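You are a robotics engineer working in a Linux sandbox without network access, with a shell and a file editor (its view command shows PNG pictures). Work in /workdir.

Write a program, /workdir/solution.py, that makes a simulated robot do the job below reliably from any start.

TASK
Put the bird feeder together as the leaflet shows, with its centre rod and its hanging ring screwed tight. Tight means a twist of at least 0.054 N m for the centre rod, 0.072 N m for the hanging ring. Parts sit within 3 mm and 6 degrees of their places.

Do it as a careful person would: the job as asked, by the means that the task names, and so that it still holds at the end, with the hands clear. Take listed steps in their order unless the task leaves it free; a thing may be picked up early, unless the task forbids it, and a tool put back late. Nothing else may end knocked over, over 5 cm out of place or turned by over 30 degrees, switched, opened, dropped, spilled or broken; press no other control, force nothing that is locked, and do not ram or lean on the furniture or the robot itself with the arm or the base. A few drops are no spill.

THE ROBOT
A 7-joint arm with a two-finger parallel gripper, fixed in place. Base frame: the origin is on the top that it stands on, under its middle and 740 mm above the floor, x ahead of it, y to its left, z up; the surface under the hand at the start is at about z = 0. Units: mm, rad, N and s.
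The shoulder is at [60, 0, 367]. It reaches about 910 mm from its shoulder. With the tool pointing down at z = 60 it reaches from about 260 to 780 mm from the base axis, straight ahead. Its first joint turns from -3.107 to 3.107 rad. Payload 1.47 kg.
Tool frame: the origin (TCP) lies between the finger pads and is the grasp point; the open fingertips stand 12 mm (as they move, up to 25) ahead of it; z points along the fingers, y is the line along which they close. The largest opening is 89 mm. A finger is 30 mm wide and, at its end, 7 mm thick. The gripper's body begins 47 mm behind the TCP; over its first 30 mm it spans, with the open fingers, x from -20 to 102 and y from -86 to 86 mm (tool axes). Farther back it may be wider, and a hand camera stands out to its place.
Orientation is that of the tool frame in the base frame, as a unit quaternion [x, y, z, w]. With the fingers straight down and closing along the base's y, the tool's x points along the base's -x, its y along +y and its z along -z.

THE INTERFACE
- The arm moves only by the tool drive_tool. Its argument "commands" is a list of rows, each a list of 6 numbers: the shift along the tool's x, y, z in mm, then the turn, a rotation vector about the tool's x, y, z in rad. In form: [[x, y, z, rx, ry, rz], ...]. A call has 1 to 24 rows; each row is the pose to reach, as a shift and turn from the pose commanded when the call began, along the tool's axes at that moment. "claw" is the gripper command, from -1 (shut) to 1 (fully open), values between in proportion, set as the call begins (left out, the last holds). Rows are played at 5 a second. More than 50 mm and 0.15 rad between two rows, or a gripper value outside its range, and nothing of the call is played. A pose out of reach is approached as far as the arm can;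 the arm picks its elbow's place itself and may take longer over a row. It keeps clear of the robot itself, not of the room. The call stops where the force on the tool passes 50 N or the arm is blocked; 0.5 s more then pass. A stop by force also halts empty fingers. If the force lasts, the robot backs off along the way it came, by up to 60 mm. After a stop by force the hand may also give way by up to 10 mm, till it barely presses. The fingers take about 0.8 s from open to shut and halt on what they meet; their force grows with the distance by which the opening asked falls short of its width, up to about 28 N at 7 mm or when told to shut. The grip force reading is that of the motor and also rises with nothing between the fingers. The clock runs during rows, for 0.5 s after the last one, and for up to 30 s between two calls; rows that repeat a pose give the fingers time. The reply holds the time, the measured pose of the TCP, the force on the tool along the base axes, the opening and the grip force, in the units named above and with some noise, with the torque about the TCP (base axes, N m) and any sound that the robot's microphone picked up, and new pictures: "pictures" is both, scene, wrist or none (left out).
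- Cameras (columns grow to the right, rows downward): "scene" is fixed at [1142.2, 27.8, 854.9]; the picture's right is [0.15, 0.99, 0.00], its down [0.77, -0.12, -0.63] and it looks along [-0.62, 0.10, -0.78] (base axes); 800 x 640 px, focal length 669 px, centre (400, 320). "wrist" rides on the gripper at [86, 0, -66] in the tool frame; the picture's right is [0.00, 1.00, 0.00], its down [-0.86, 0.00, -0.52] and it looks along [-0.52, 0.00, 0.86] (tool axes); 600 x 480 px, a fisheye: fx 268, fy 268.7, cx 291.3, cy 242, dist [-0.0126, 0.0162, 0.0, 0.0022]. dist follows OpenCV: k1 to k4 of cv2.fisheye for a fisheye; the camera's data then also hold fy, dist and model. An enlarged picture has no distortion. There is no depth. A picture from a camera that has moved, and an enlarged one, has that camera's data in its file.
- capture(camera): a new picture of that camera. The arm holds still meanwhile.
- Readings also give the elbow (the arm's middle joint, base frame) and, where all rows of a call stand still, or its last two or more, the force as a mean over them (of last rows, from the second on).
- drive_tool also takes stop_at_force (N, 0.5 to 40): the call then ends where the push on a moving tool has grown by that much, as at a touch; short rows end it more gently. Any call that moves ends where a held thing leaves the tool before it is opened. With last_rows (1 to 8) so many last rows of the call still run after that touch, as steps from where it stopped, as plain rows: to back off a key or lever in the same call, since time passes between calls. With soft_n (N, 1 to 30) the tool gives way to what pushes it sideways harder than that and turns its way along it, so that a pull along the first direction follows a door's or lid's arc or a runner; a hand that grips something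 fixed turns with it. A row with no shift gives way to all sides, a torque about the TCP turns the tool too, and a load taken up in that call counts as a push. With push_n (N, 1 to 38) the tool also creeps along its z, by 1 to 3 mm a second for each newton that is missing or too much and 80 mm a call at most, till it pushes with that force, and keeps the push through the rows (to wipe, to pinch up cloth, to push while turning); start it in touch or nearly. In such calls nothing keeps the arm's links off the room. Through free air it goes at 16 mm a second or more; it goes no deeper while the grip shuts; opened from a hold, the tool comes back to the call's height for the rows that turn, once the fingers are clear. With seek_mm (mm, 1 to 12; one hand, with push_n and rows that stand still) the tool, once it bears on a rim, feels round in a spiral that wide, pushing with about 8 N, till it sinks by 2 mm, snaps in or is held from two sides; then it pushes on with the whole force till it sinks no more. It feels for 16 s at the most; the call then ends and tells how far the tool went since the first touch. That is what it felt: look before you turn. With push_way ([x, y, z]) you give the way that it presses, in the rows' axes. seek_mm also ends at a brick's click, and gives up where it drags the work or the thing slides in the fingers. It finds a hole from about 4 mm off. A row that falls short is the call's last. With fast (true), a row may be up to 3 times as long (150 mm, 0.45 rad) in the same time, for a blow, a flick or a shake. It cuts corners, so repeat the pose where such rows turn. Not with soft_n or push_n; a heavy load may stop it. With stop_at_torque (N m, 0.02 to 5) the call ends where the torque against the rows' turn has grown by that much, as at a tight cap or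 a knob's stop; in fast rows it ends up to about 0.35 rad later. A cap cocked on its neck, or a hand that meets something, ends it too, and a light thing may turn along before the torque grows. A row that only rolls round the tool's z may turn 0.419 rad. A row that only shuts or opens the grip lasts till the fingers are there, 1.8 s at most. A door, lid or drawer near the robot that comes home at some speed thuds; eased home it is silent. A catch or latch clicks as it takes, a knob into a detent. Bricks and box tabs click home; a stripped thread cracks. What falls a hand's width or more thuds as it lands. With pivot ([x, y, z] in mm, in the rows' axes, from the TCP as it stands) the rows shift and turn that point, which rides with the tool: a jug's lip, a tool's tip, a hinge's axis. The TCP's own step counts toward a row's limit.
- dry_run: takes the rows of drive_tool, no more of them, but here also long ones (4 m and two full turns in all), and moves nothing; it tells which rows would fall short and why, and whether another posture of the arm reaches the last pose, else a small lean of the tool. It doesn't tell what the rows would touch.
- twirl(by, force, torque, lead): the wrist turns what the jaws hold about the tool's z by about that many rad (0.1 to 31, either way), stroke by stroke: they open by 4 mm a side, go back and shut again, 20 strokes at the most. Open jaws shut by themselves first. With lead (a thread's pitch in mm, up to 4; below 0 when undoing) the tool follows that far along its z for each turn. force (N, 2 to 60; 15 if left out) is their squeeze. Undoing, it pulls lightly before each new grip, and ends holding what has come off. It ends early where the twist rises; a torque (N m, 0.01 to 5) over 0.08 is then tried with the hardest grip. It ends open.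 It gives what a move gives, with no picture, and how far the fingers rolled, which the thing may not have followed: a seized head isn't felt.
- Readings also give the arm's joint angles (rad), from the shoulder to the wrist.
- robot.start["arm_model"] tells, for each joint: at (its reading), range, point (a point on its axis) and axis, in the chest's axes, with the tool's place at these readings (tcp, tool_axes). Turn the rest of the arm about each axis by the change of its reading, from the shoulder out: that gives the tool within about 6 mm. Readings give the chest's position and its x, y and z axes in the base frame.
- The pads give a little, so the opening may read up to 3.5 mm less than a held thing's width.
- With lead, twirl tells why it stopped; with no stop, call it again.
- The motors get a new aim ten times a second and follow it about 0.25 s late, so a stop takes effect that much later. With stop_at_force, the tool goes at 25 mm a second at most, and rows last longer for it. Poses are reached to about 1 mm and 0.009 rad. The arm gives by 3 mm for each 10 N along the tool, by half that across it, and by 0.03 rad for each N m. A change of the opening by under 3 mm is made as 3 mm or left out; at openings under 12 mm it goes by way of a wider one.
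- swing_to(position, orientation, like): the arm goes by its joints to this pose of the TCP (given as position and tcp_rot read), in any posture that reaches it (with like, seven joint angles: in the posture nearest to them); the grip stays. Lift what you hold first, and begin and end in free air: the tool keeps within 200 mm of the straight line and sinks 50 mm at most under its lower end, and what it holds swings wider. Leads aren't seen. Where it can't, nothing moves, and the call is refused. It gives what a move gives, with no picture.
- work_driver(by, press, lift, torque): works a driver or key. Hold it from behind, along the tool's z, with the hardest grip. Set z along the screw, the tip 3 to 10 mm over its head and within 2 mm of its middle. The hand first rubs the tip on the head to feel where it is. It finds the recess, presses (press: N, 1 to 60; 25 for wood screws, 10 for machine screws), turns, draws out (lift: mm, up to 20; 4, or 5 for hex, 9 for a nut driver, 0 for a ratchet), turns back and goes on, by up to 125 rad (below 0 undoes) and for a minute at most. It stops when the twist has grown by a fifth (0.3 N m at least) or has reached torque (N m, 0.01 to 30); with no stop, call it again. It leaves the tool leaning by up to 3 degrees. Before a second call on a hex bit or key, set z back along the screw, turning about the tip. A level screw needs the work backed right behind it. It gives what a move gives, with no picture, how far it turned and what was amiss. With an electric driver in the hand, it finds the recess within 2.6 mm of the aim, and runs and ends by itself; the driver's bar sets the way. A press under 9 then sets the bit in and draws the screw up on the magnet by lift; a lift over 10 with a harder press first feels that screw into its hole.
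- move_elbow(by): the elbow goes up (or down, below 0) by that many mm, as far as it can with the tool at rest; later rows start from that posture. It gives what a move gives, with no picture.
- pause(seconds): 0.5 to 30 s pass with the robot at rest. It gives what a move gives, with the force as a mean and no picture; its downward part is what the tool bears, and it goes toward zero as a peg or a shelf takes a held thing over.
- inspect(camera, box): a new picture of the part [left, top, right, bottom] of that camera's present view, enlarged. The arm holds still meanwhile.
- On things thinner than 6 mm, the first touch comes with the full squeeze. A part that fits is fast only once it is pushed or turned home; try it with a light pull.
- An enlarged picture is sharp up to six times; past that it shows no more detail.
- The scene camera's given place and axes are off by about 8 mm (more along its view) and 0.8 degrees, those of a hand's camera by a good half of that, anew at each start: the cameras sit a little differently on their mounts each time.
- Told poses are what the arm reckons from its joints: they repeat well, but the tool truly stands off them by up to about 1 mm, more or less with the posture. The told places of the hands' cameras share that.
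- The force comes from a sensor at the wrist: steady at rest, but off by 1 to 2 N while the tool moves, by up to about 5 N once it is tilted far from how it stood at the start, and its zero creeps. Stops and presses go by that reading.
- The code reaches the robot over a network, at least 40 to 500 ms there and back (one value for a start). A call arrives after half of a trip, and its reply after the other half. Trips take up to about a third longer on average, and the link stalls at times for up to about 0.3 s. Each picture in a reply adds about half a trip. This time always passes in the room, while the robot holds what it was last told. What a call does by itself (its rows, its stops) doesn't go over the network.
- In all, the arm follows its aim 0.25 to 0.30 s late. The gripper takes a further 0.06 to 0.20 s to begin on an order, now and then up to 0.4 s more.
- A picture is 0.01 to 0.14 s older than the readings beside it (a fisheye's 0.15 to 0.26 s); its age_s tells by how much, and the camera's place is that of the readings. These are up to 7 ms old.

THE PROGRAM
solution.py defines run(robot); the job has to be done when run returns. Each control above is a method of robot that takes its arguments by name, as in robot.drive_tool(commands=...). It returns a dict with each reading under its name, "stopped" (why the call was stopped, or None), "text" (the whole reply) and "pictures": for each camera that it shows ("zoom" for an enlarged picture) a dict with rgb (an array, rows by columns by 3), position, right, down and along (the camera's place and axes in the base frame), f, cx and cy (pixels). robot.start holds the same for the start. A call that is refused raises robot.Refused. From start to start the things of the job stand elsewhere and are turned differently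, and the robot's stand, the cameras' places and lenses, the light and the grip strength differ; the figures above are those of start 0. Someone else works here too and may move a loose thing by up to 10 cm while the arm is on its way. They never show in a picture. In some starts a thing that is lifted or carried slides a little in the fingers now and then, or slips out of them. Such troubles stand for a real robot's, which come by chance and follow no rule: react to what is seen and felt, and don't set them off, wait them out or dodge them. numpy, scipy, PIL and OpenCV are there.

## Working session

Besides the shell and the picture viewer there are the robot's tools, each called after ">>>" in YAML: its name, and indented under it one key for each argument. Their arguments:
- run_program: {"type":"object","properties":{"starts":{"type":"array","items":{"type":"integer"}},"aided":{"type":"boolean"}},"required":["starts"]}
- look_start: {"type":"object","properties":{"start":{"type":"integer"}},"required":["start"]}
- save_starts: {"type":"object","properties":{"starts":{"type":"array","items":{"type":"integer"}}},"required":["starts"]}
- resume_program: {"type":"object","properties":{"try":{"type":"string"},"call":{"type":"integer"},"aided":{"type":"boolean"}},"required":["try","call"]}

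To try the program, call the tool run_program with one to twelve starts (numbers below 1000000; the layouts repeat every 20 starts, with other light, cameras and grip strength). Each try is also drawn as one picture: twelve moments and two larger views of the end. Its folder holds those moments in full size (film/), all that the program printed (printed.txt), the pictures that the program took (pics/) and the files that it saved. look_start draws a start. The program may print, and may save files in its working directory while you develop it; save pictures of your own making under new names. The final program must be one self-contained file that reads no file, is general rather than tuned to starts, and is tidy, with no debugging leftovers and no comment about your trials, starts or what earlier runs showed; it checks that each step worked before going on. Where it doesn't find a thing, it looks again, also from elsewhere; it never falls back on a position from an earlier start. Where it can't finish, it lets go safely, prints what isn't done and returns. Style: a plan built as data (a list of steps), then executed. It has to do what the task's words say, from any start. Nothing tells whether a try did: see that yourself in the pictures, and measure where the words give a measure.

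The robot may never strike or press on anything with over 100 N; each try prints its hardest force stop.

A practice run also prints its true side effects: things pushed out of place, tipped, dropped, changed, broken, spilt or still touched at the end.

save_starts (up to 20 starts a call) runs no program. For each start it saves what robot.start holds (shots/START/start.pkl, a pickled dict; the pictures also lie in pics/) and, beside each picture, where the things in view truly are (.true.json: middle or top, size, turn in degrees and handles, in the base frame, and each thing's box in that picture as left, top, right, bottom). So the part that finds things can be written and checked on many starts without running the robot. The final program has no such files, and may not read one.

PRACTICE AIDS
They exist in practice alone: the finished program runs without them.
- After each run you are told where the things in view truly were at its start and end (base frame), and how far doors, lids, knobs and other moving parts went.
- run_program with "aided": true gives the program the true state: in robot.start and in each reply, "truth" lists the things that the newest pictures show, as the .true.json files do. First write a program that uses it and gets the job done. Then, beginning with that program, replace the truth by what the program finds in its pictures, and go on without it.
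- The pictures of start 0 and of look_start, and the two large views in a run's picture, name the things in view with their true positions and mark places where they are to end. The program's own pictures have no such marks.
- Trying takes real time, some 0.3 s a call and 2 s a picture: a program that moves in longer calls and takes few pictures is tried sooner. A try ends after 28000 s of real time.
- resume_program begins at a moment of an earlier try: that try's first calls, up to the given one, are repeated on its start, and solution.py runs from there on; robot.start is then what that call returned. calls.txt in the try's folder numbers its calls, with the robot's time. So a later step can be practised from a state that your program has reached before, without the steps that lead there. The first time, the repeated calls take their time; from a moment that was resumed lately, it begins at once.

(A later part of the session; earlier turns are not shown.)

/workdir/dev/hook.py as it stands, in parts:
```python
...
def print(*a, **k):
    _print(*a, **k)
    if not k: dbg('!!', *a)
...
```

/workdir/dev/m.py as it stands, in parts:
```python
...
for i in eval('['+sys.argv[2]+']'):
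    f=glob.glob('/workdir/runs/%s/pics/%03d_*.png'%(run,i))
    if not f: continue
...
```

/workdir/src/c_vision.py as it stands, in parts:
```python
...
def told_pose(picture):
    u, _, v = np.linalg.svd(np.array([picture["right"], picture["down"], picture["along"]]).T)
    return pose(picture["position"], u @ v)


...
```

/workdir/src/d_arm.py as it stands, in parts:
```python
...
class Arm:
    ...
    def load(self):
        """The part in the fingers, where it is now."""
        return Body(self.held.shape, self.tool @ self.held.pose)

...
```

View /workdir/pics/end043.png

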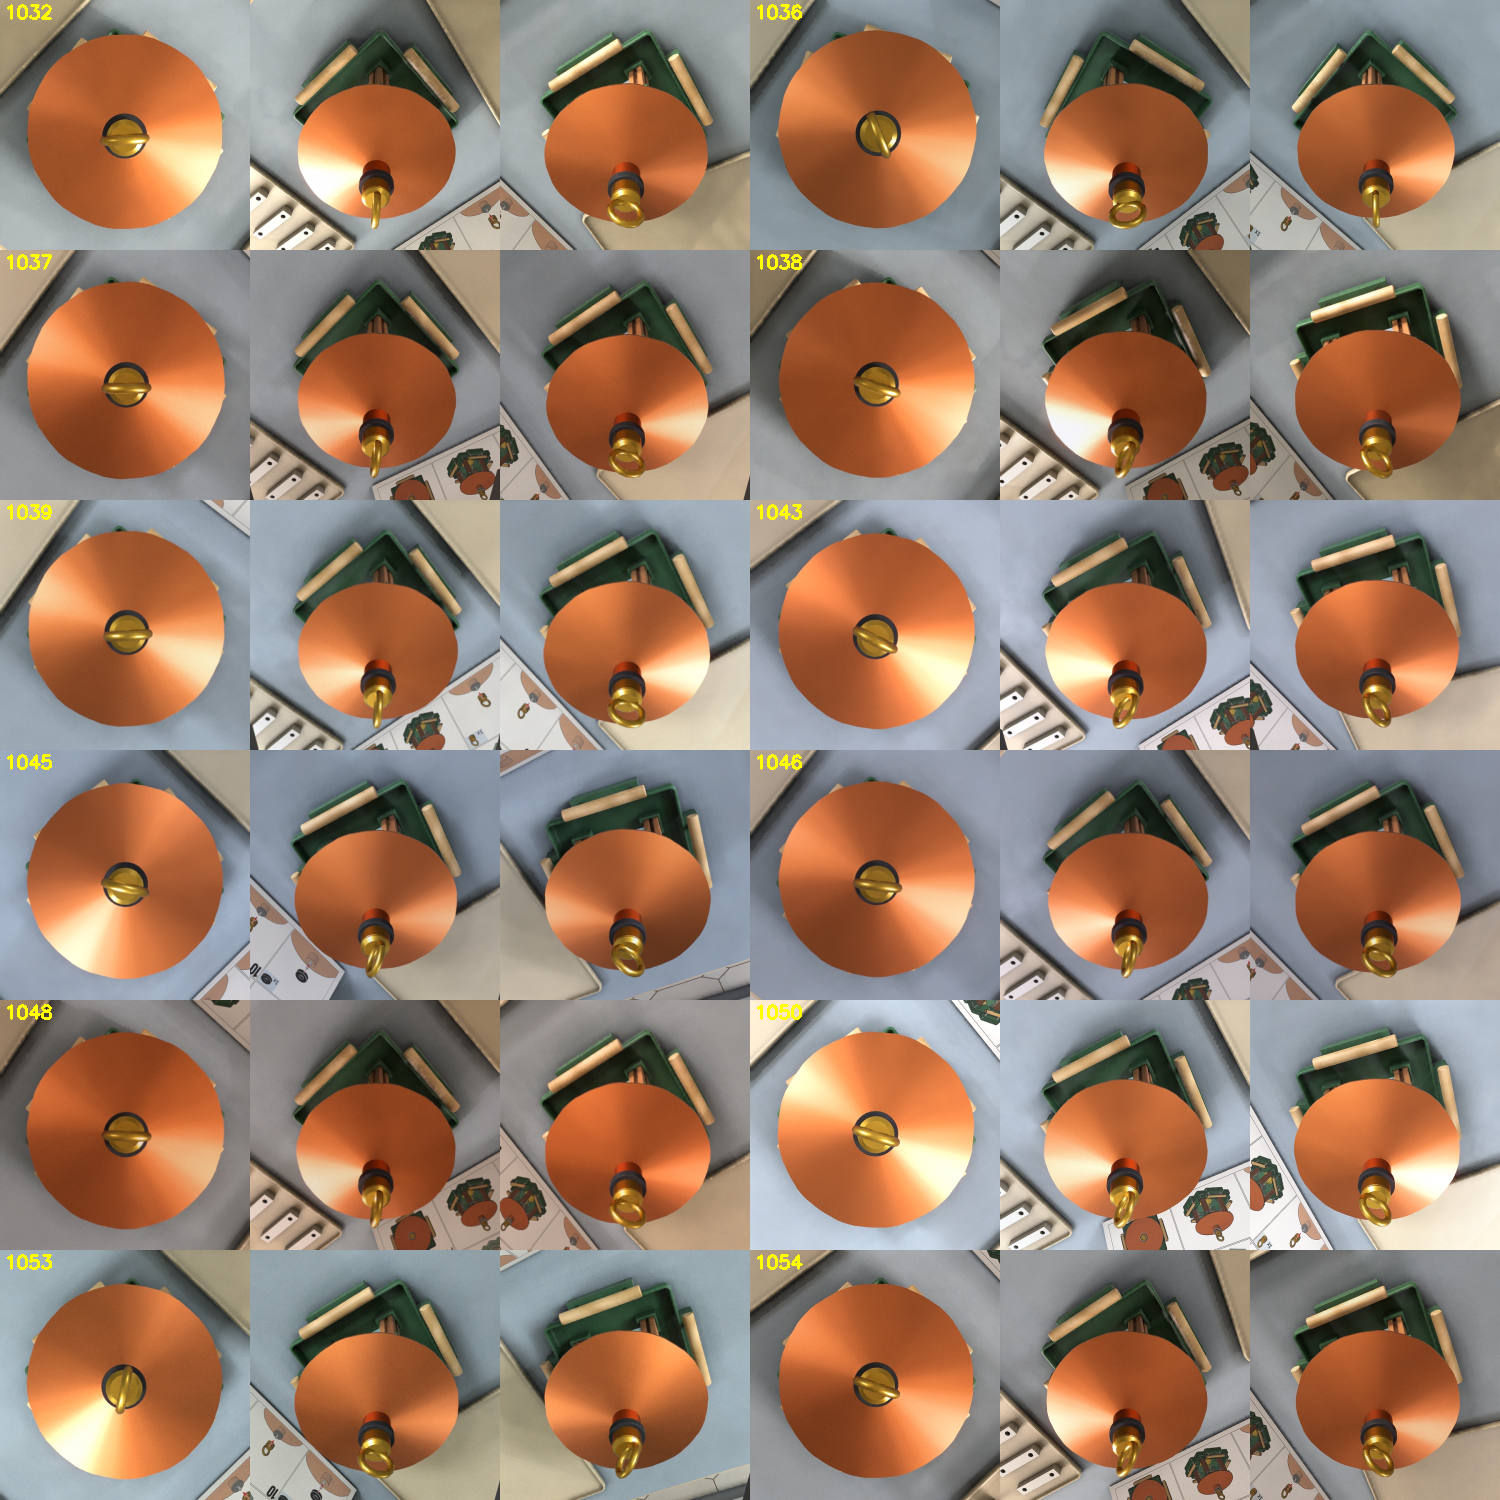

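```bash
cd /workdir; cat runs/043_start1032/pics/$(ls runs/043_start1032/pics | grep json | tail -1) | head -c 600; echo; python3 - <<'E'
import glob,cv2,numpy as np,json
base={l.split()[0]:np.array(l.split('|')[1].split()[:2],float) for l in open('/tmp/end043.txt')}
rows=[]
for d in sorted(glob.glob('/workdir/runs/043_*')):
    b=np.r_[base[d[-4:]],40]; seq=[]
    for p in sorted(glob.glob(d+'/pics/*_zoom.png')):
        j=json.load(open(p[:-3]+'json')); im=cv2.imread(p); pos=np.array(j['position'])
        q=np.array([j['right'],j['down'],j['along']])@(b-pos)
        if pos[2]>700 or q[2]<=0: seq.append((p,'other')); continue
        u=q[:2]/q[2]*j['f']+(j['cx'],j['cy']); r=95*j['f']/q[2]
        seq.append((p,'whole' if (abs(u-im.shape[0]/2)<0.15*im.shape[0]).all() and r<0.62*im.shape[0] else 'part',pos))
    # last picture of the whole base taken from low down = the check after the last perch
    W=[s for s in seq if s[1]=='whole' and s[2][2]<235]
    ims=[]
    for s in W[-2:]:
        im=cv2.resize(cv2.imread(s[0]),(260,260),interpolation=cv2.INTER_AREA); im=(255*(im/255.)**.75).astype(np.uint8)
        cv2.putText(im,d[-4:]+' '+s[0].split('/')[-1][:3],(4,18),0,.6,(0,255,255),2); ims.append(im)
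    print(d[-4:],[(s[0].split('/')[-1][:3],int(s[2][2])) for s in seq if s[1]=='whole'][-22:])
    while len(ims)<2: ims.append(np.zeros((260,260,3),np.uint8))
    rows.append(np.hstack(ims))
cv2.imwrite('/workdir/pics/mid043.png',np.vstack([np.hstack(rows[i:i+3]) for i in range(0,12,3)]))
E
```

```text
{"position": [547.7, 212.4, 386.8], "right": [0.9695, 0.2451, -0.0026], "down": [0.2108, -0.8281, 0.5195], "along": [0.1252, -0.5042, -0.8545], "f": 789.8, "cx": 302.6, "cy": 371.5, "age_s": 0.231}
1032 [('387', 156), ('392', 153), ('417', 130), ('422', 137), ('447', 155), ('471', 338), ('472', 338), ('482', 297), ('483', 297), ('515', 311), ('516', 311), ('525', 295), ('526', 295), ('539', 320), ('548', 341), ('560', 327), ('570', 361), ('574', 341), ('642', 333), ('645', 438), ('648', 387), ('651', 386)]
1036 [('382', 155), ('405', 133), ('427', 153), ('450', 332), ('460', 295), ('461', 295), ('474', 311), ('475', 311), ('485', 297), ('486', 297), ('498', 309), ('529', 375), ('532', 374), ('557', 286), ('566', 311), ('578', 303), ('588', 343), ('592', 342), ('652', 334), ('655', 433), ('658', 387), ('661', 386)]
1037 [('430', 152), ('455', 692), ('477', 321), ('478', 692), ('486', 288), ('487', 288), ('502', 311), ('503', 311), ('504', 692), ('512', 295), ('513', 295), ('526', 309), ('527', 692), ('535', 332), ('547', 304), ('548', 692), ('557', 339), ('561', 342), ('624', 336), ('628', 424), ('631', 378), ('634', 378)]
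1038 [('505', 338), ('506', 692), ('514', 297), ('515', 297), ('546', 312), ('547', 312), ('548', 692), ('556', 295), ('557', 295), ('569', 320), ('570', 692), ('579', 340), ('604', 377), ('607', 377), ('626', 328), ('627', 692), ('635', 361), ('639', 341), ('705', 334), ('708', 436), ('711', 389), ('714', 388)]
1039 [('267', 235), ('280', 212), ('290', 236), ('342', 173), ('430', 151), ('467', 148), ('519', 337), ('520', 337), ('529', 291), ('530', 291), ('546', 307), ('555', 291), ('556', 291), ('569', 315), ('578', 335), ('590', 324), ('600', 358), ('604', 337), ('670', 330), ('673', 417), ('676', 373), ('679', 373)]
1043 [('351', 134), ('386', 156), ('415', 156), ('444', 131), ('454', 150), ('468', 155), ('496', 338), ('506', 297), ('507', 297), ('521', 310), ('522', 310), ('532', 295), ('533', 295), ('545', 309), ('554', 333), ('567', 304), ('576', 340), ('580', 342), ('645', 335), ('648', 431), ('651', 384), ('654', 384)]
1045 [('368', 269), ('381', 156), ('404', 155), ('405', 657), ('426', 133), ('499', 56), ('508', 74), ('532', 243), ('533', 243), ('546', 254), ('547', 254), ('556', 228), ('557', 228), ('580', 246), ('581', 657), ('602', 233), ('611', 251), ('616', 340), ('684', 333), ('687', 429), ('690', 380), ('693', 380)]
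1046 [('331', 135), ('353', 157), ('367', 156), ('368', 625), ('390', 156), ('414', 131), ('439', 156), ('463', 338), ('472', 296), ('473', 296), ('489', 311), ('498', 295), ('499', 295), ('512', 320), ('521', 338), ('534', 328), ('543', 360), ('547', 342), ('615', 334), ('618', 435), ('621', 392), ('624', 391)]
1048 [('405', 375), ('436', 46), ('500', 156), ('524', 152), ('549', 156), ('550', 618), ('571', 338), ('581', 297), ('582', 297), ('595', 310), ('596', 310), ('606', 295), ('607', 295), ('619', 319), ('628', 339), ('641', 328), ('650', 361), ('654', 341), ('719', 335), ('722', 432), ('725', 387), ('728', 387)]
1050 [('508', 294), ('520', 320), ('525', 377), ('529', 377), ('532', 377), ('535', 377), ('555', 320), ('560', 377), ('563', 377), ('566', 377), ('569', 377), ('620', 377), ('623', 377), ('648', 309), ('657', 333), ('669', 328), ('678', 362), ('683', 341), ('750', 334), ('753', 436), ('756', 388), ('759', 388)]
1053 [('494', 369), ('497', 368), ('523', 369), ('526', 368), ('546', 156), ('573', 156), ('595', 156), ('620', 276), ('630', 244), ('631', 243), ('645', 255), ('655', 227), ('656', 227), ('678', 245), ('687', 264), ('700', 234), ('714', 243), ('720', 341), ('787', 334), ('790', 428), ('793', 381), ('796', 381)]
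1054 [('435', 656), ('458', 156), ('481', 338), ('482', 656), ('490', 297), ('491', 297), ('506', 311), ('507', 311), ('508', 656), ('516', 295), ('517', 295), ('530', 309), ('531', 656), ('539', 333), ('552', 304), ('553', 656), ('561', 343), ('565', 341), ('632', 334), ('635', 432), ('638', 388), ('641', 387)]
```

View /workdir/pics/mid043.png

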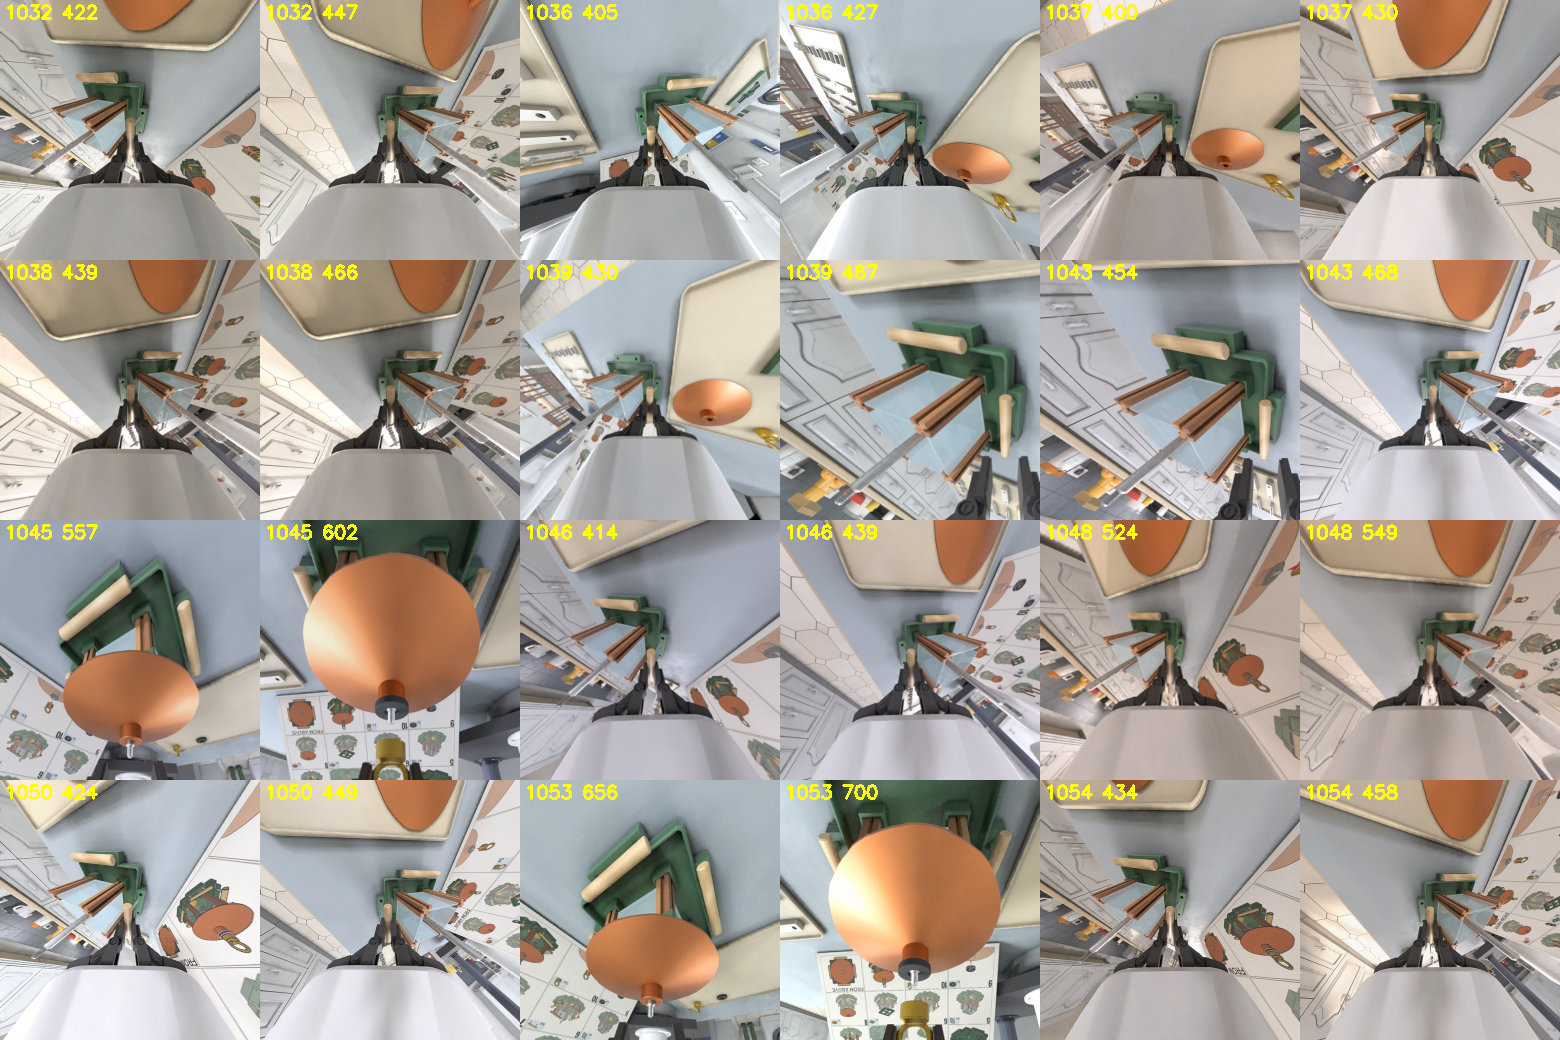

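```bash
cd /workdir; python3 - <<'E'
import glob,cv2,numpy as np,json
base={l.split()[0]:np.array(l.split('|')[1].split()[:2],float) for l in open('/tmp/end043.txt')}
aim={'1032':472,'1036':450,'1037':477,'1038':505,'1039':520,'1043':496,'1045':533,'1046':463,'1048':571,'1050':None,'1053':620,'1054':481}
rows=[]
for d in sorted(glob.glob('/workdir/runs/043_*')):
    s=d[-4:]; b=np.r_[base[s],25]; cone=[]; high=[]
    for p in sorted(glob.glob(d+'/pics/*_zoom.png')):
        n=int(p.split('/')[-1][:3]); j=json.load(open(p[:-3]+'json')); pos=np.array(j['position'])
        q=np.array([j['right'],j['down'],j['along']])@(b-pos)
        if pos[2]>550 or q[2]<=0: continue
        im=cv2.imread(p); u=q[:2]/q[2]*j['f']+(j['cx'],j['cy']); r=95*j['f']/q[2]
        if not (abs(u-im.shape[0]/2)<0.2*im.shape[0]).all() or r>0.7*im.shape[0]: continue
        k=int(r/5); h=cv2.cvtColor(im,cv2.COLOR_BGR2HSV)[int(u[1])-k:int(u[1])+k,int(u[0])-k:int(u[0])+k]
        y=((abs(h[...,0].astype(int)-24)<7)&(h[...,1]>140)).mean()
        if y>0.3 and n<330: cone.append((p,u,r))
        if pos[2]>235 and n>440: high.append(n)
    n=aim[s] or high[0]
    p,u,r=cone[-1]; im=cv2.imread(p); r=int(min(r,*u,*(im.shape[0]-u))); u=u.astype(int)
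    pair=[(p,im[u[1]-r:u[1]+r,u[0]-r:u[0]+r])]; p=glob.glob(d+'/pics/%03d_*.png'%n)[0]; pair.append((p,cv2.imread(p)))
    ims=[]
    for p,im in pair:
        im=cv2.resize(im,(265,265),interpolation=cv2.INTER_AREA); im=(255*(im/255.)**.75).astype(np.uint8)
        cv2.putText(im,s+' '+p.split('/')[-1][:3],(4,18),0,.6,(0,255,255),2); ims.append(im)
    rows.append(np.hstack(ims))
cv2.imwrite('/workdir/pics/mid043.png',np.vstack([np.hstack(rows[i:i+3]) for i in range(0,12,3)]))
E
```

```text
(no output)
```

View /workdir/pics/mid043.png

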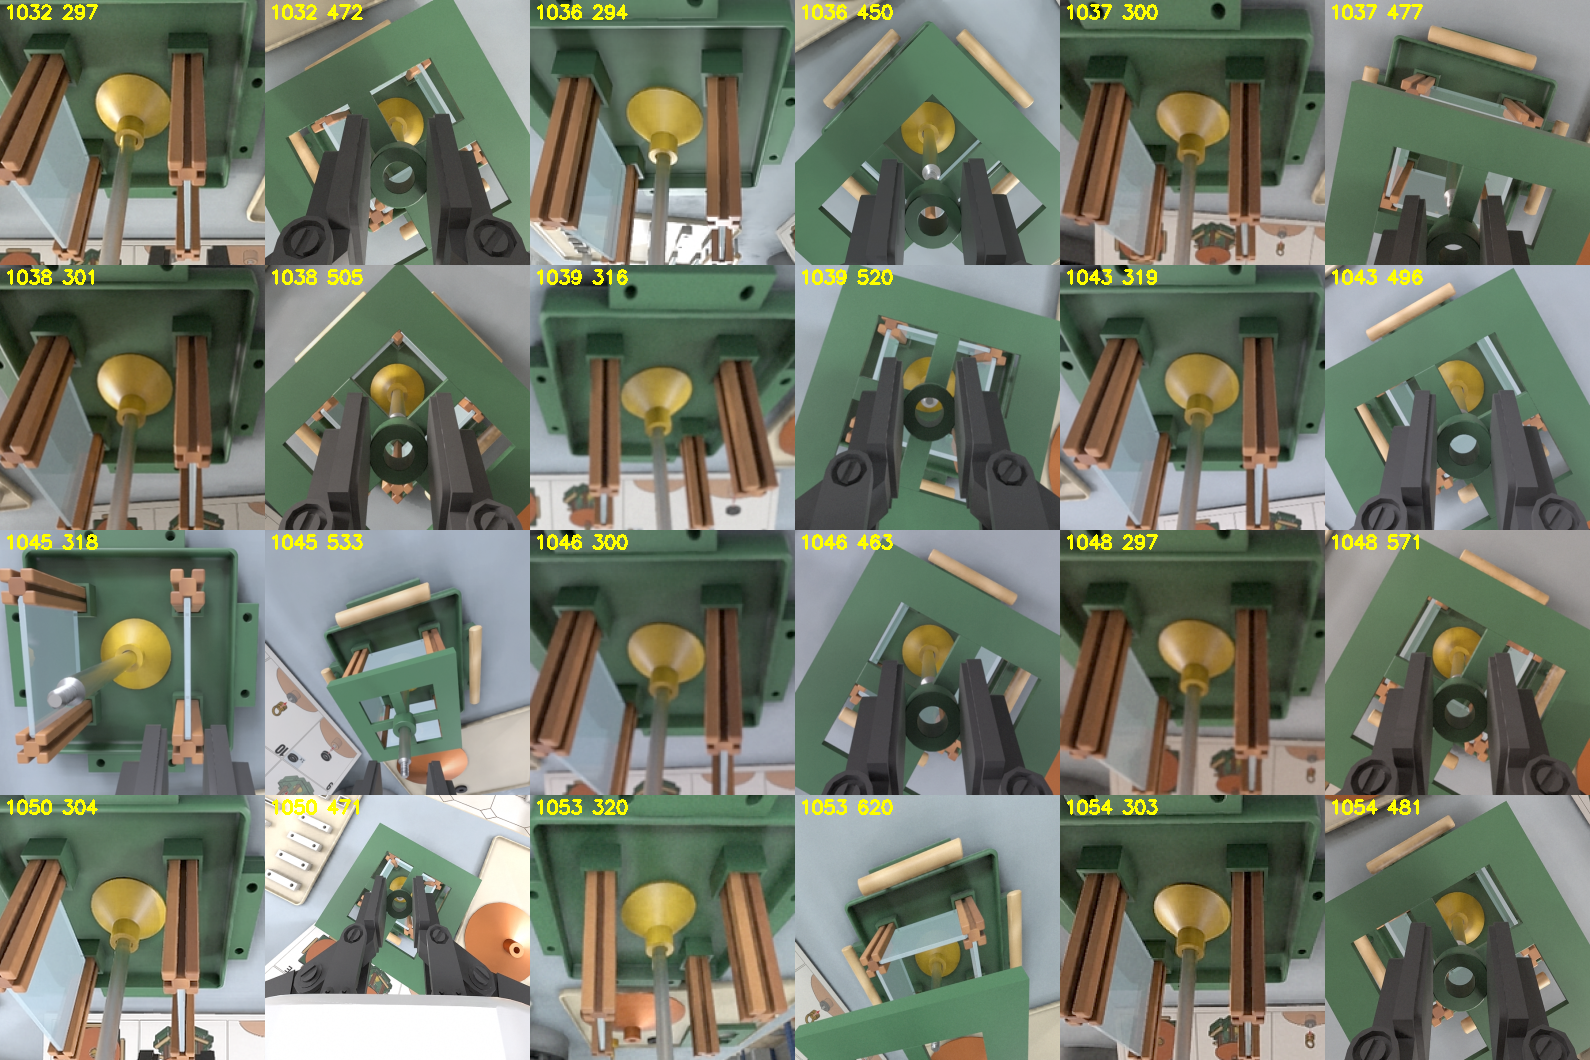

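```bash
cd /workdir; python3 - <<'E'
import glob,cv2,numpy as np
ims=[]
for d in sorted(glob.glob('/workdir/runs/043_*')):
    im=cv2.imread(sorted(glob.glob(d+'/film/*.png'))[-1]); h,w=im.shape[:2]
    im=cv2.resize(im,(520,int(520*h/w)),interpolation=cv2.INTER_AREA); cv2.putText(im,d[-4:],(4,20),0,.7,(0,255,255),2); ims.append(im)
cv2.imwrite('/workdir/pics/last043.png',np.vstack([np.hstack(ims[i:i+3]) for i in range(0,12,3)]))
E
cmp solution.py runs/043_start1032/solution.py && echo "solution.py is the tested file"; grep -n -E "open\(|pickle|dbg|truth|/workdir|import " solution.py; grep -n -i -E "#.*(start [0-9]|run [0-9]|trial|tried on|earlier run)" solution.py; head -40 solution.py; grep -c "the part slipped" runs/043_*/printed.txt
```

```text
solution.py is the tested file
7:import collections
8:import contextlib
9:import copy
10:import functools
11:import itertools
12:import operator
13:from dataclasses import dataclass, replace
15:import cv2
16:import numpy as np
17:from scipy.spatial import ConvexHull
18:from scipy.spatial.transform import Rotation
"""Assembles the bird feeder in the order of its leaflet.

The hand camera is calibrated on the feeder base. Every part is found by fitting
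its outline to pictures, measured again in the fingers, set in its place by
sight and touch, and checked there. Units: mm, rad, N. Poses are 4 x 4 matrices.
"""
import collections
import contextlib
import copy
import functools
import itertools
import operator
from dataclasses import dataclass, replace

import cv2
import numpy as np
from scipy.spatial import ConvexHull
from scipy.spatial.transform import Rotation

rad = np.radians
norm = np.linalg.norm
inv = np.linalg.inv
score = operator.itemgetter(0)
UP = np.array([0.0, 0.0, 1.0])
QUARTERS = [k * np.pi / 2 for k in range(4)]


class Trouble(Exception):
    """A step did not work. The message says what was seen or felt; place, where a lost part was last."""

    def __init__(self, message, place=None):
        super().__init__(message)
        self.place = place


# ---------------------------------------------------------------- geometry

def turn(vector):
    return cv2.Rodrigues(np.array(vector, float))[0]

runs/043_start1032/printed.txt:0
runs/043_start1036/printed.txt:0
runs/043_start1037/printed.txt:0
runs/043_start1038/printed.txt:2
runs/043_start1039/printed.txt:1
runs/043_start1043/printed.txt:0
runs/043_start1045/printed.txt:0
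runs/043_start1046/printed.txt:0
runs/043_start1048/printed.txt:0
runs/043_start1050/printed.txt:2
runs/043_start1053/printed.txt:0
runs/043_start1054/printed.txt:0
```

View /workdir/pics/last043.png

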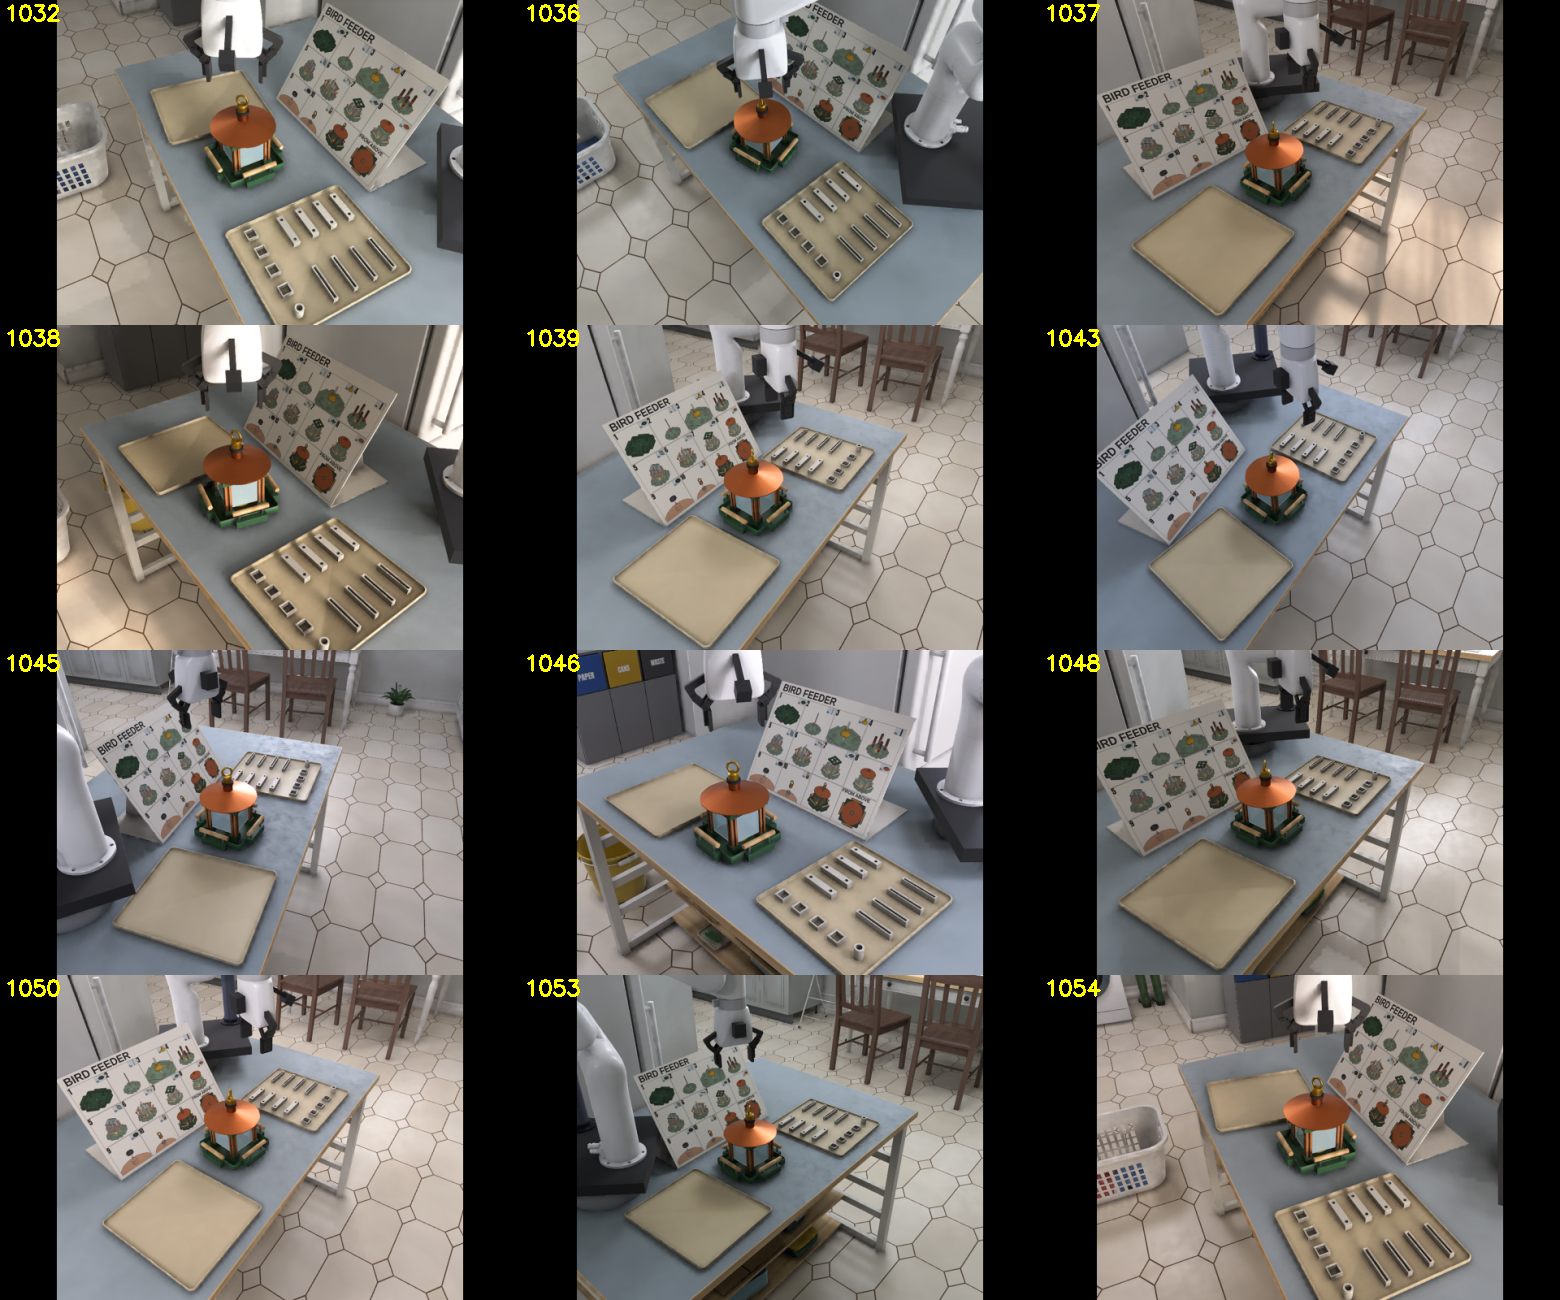

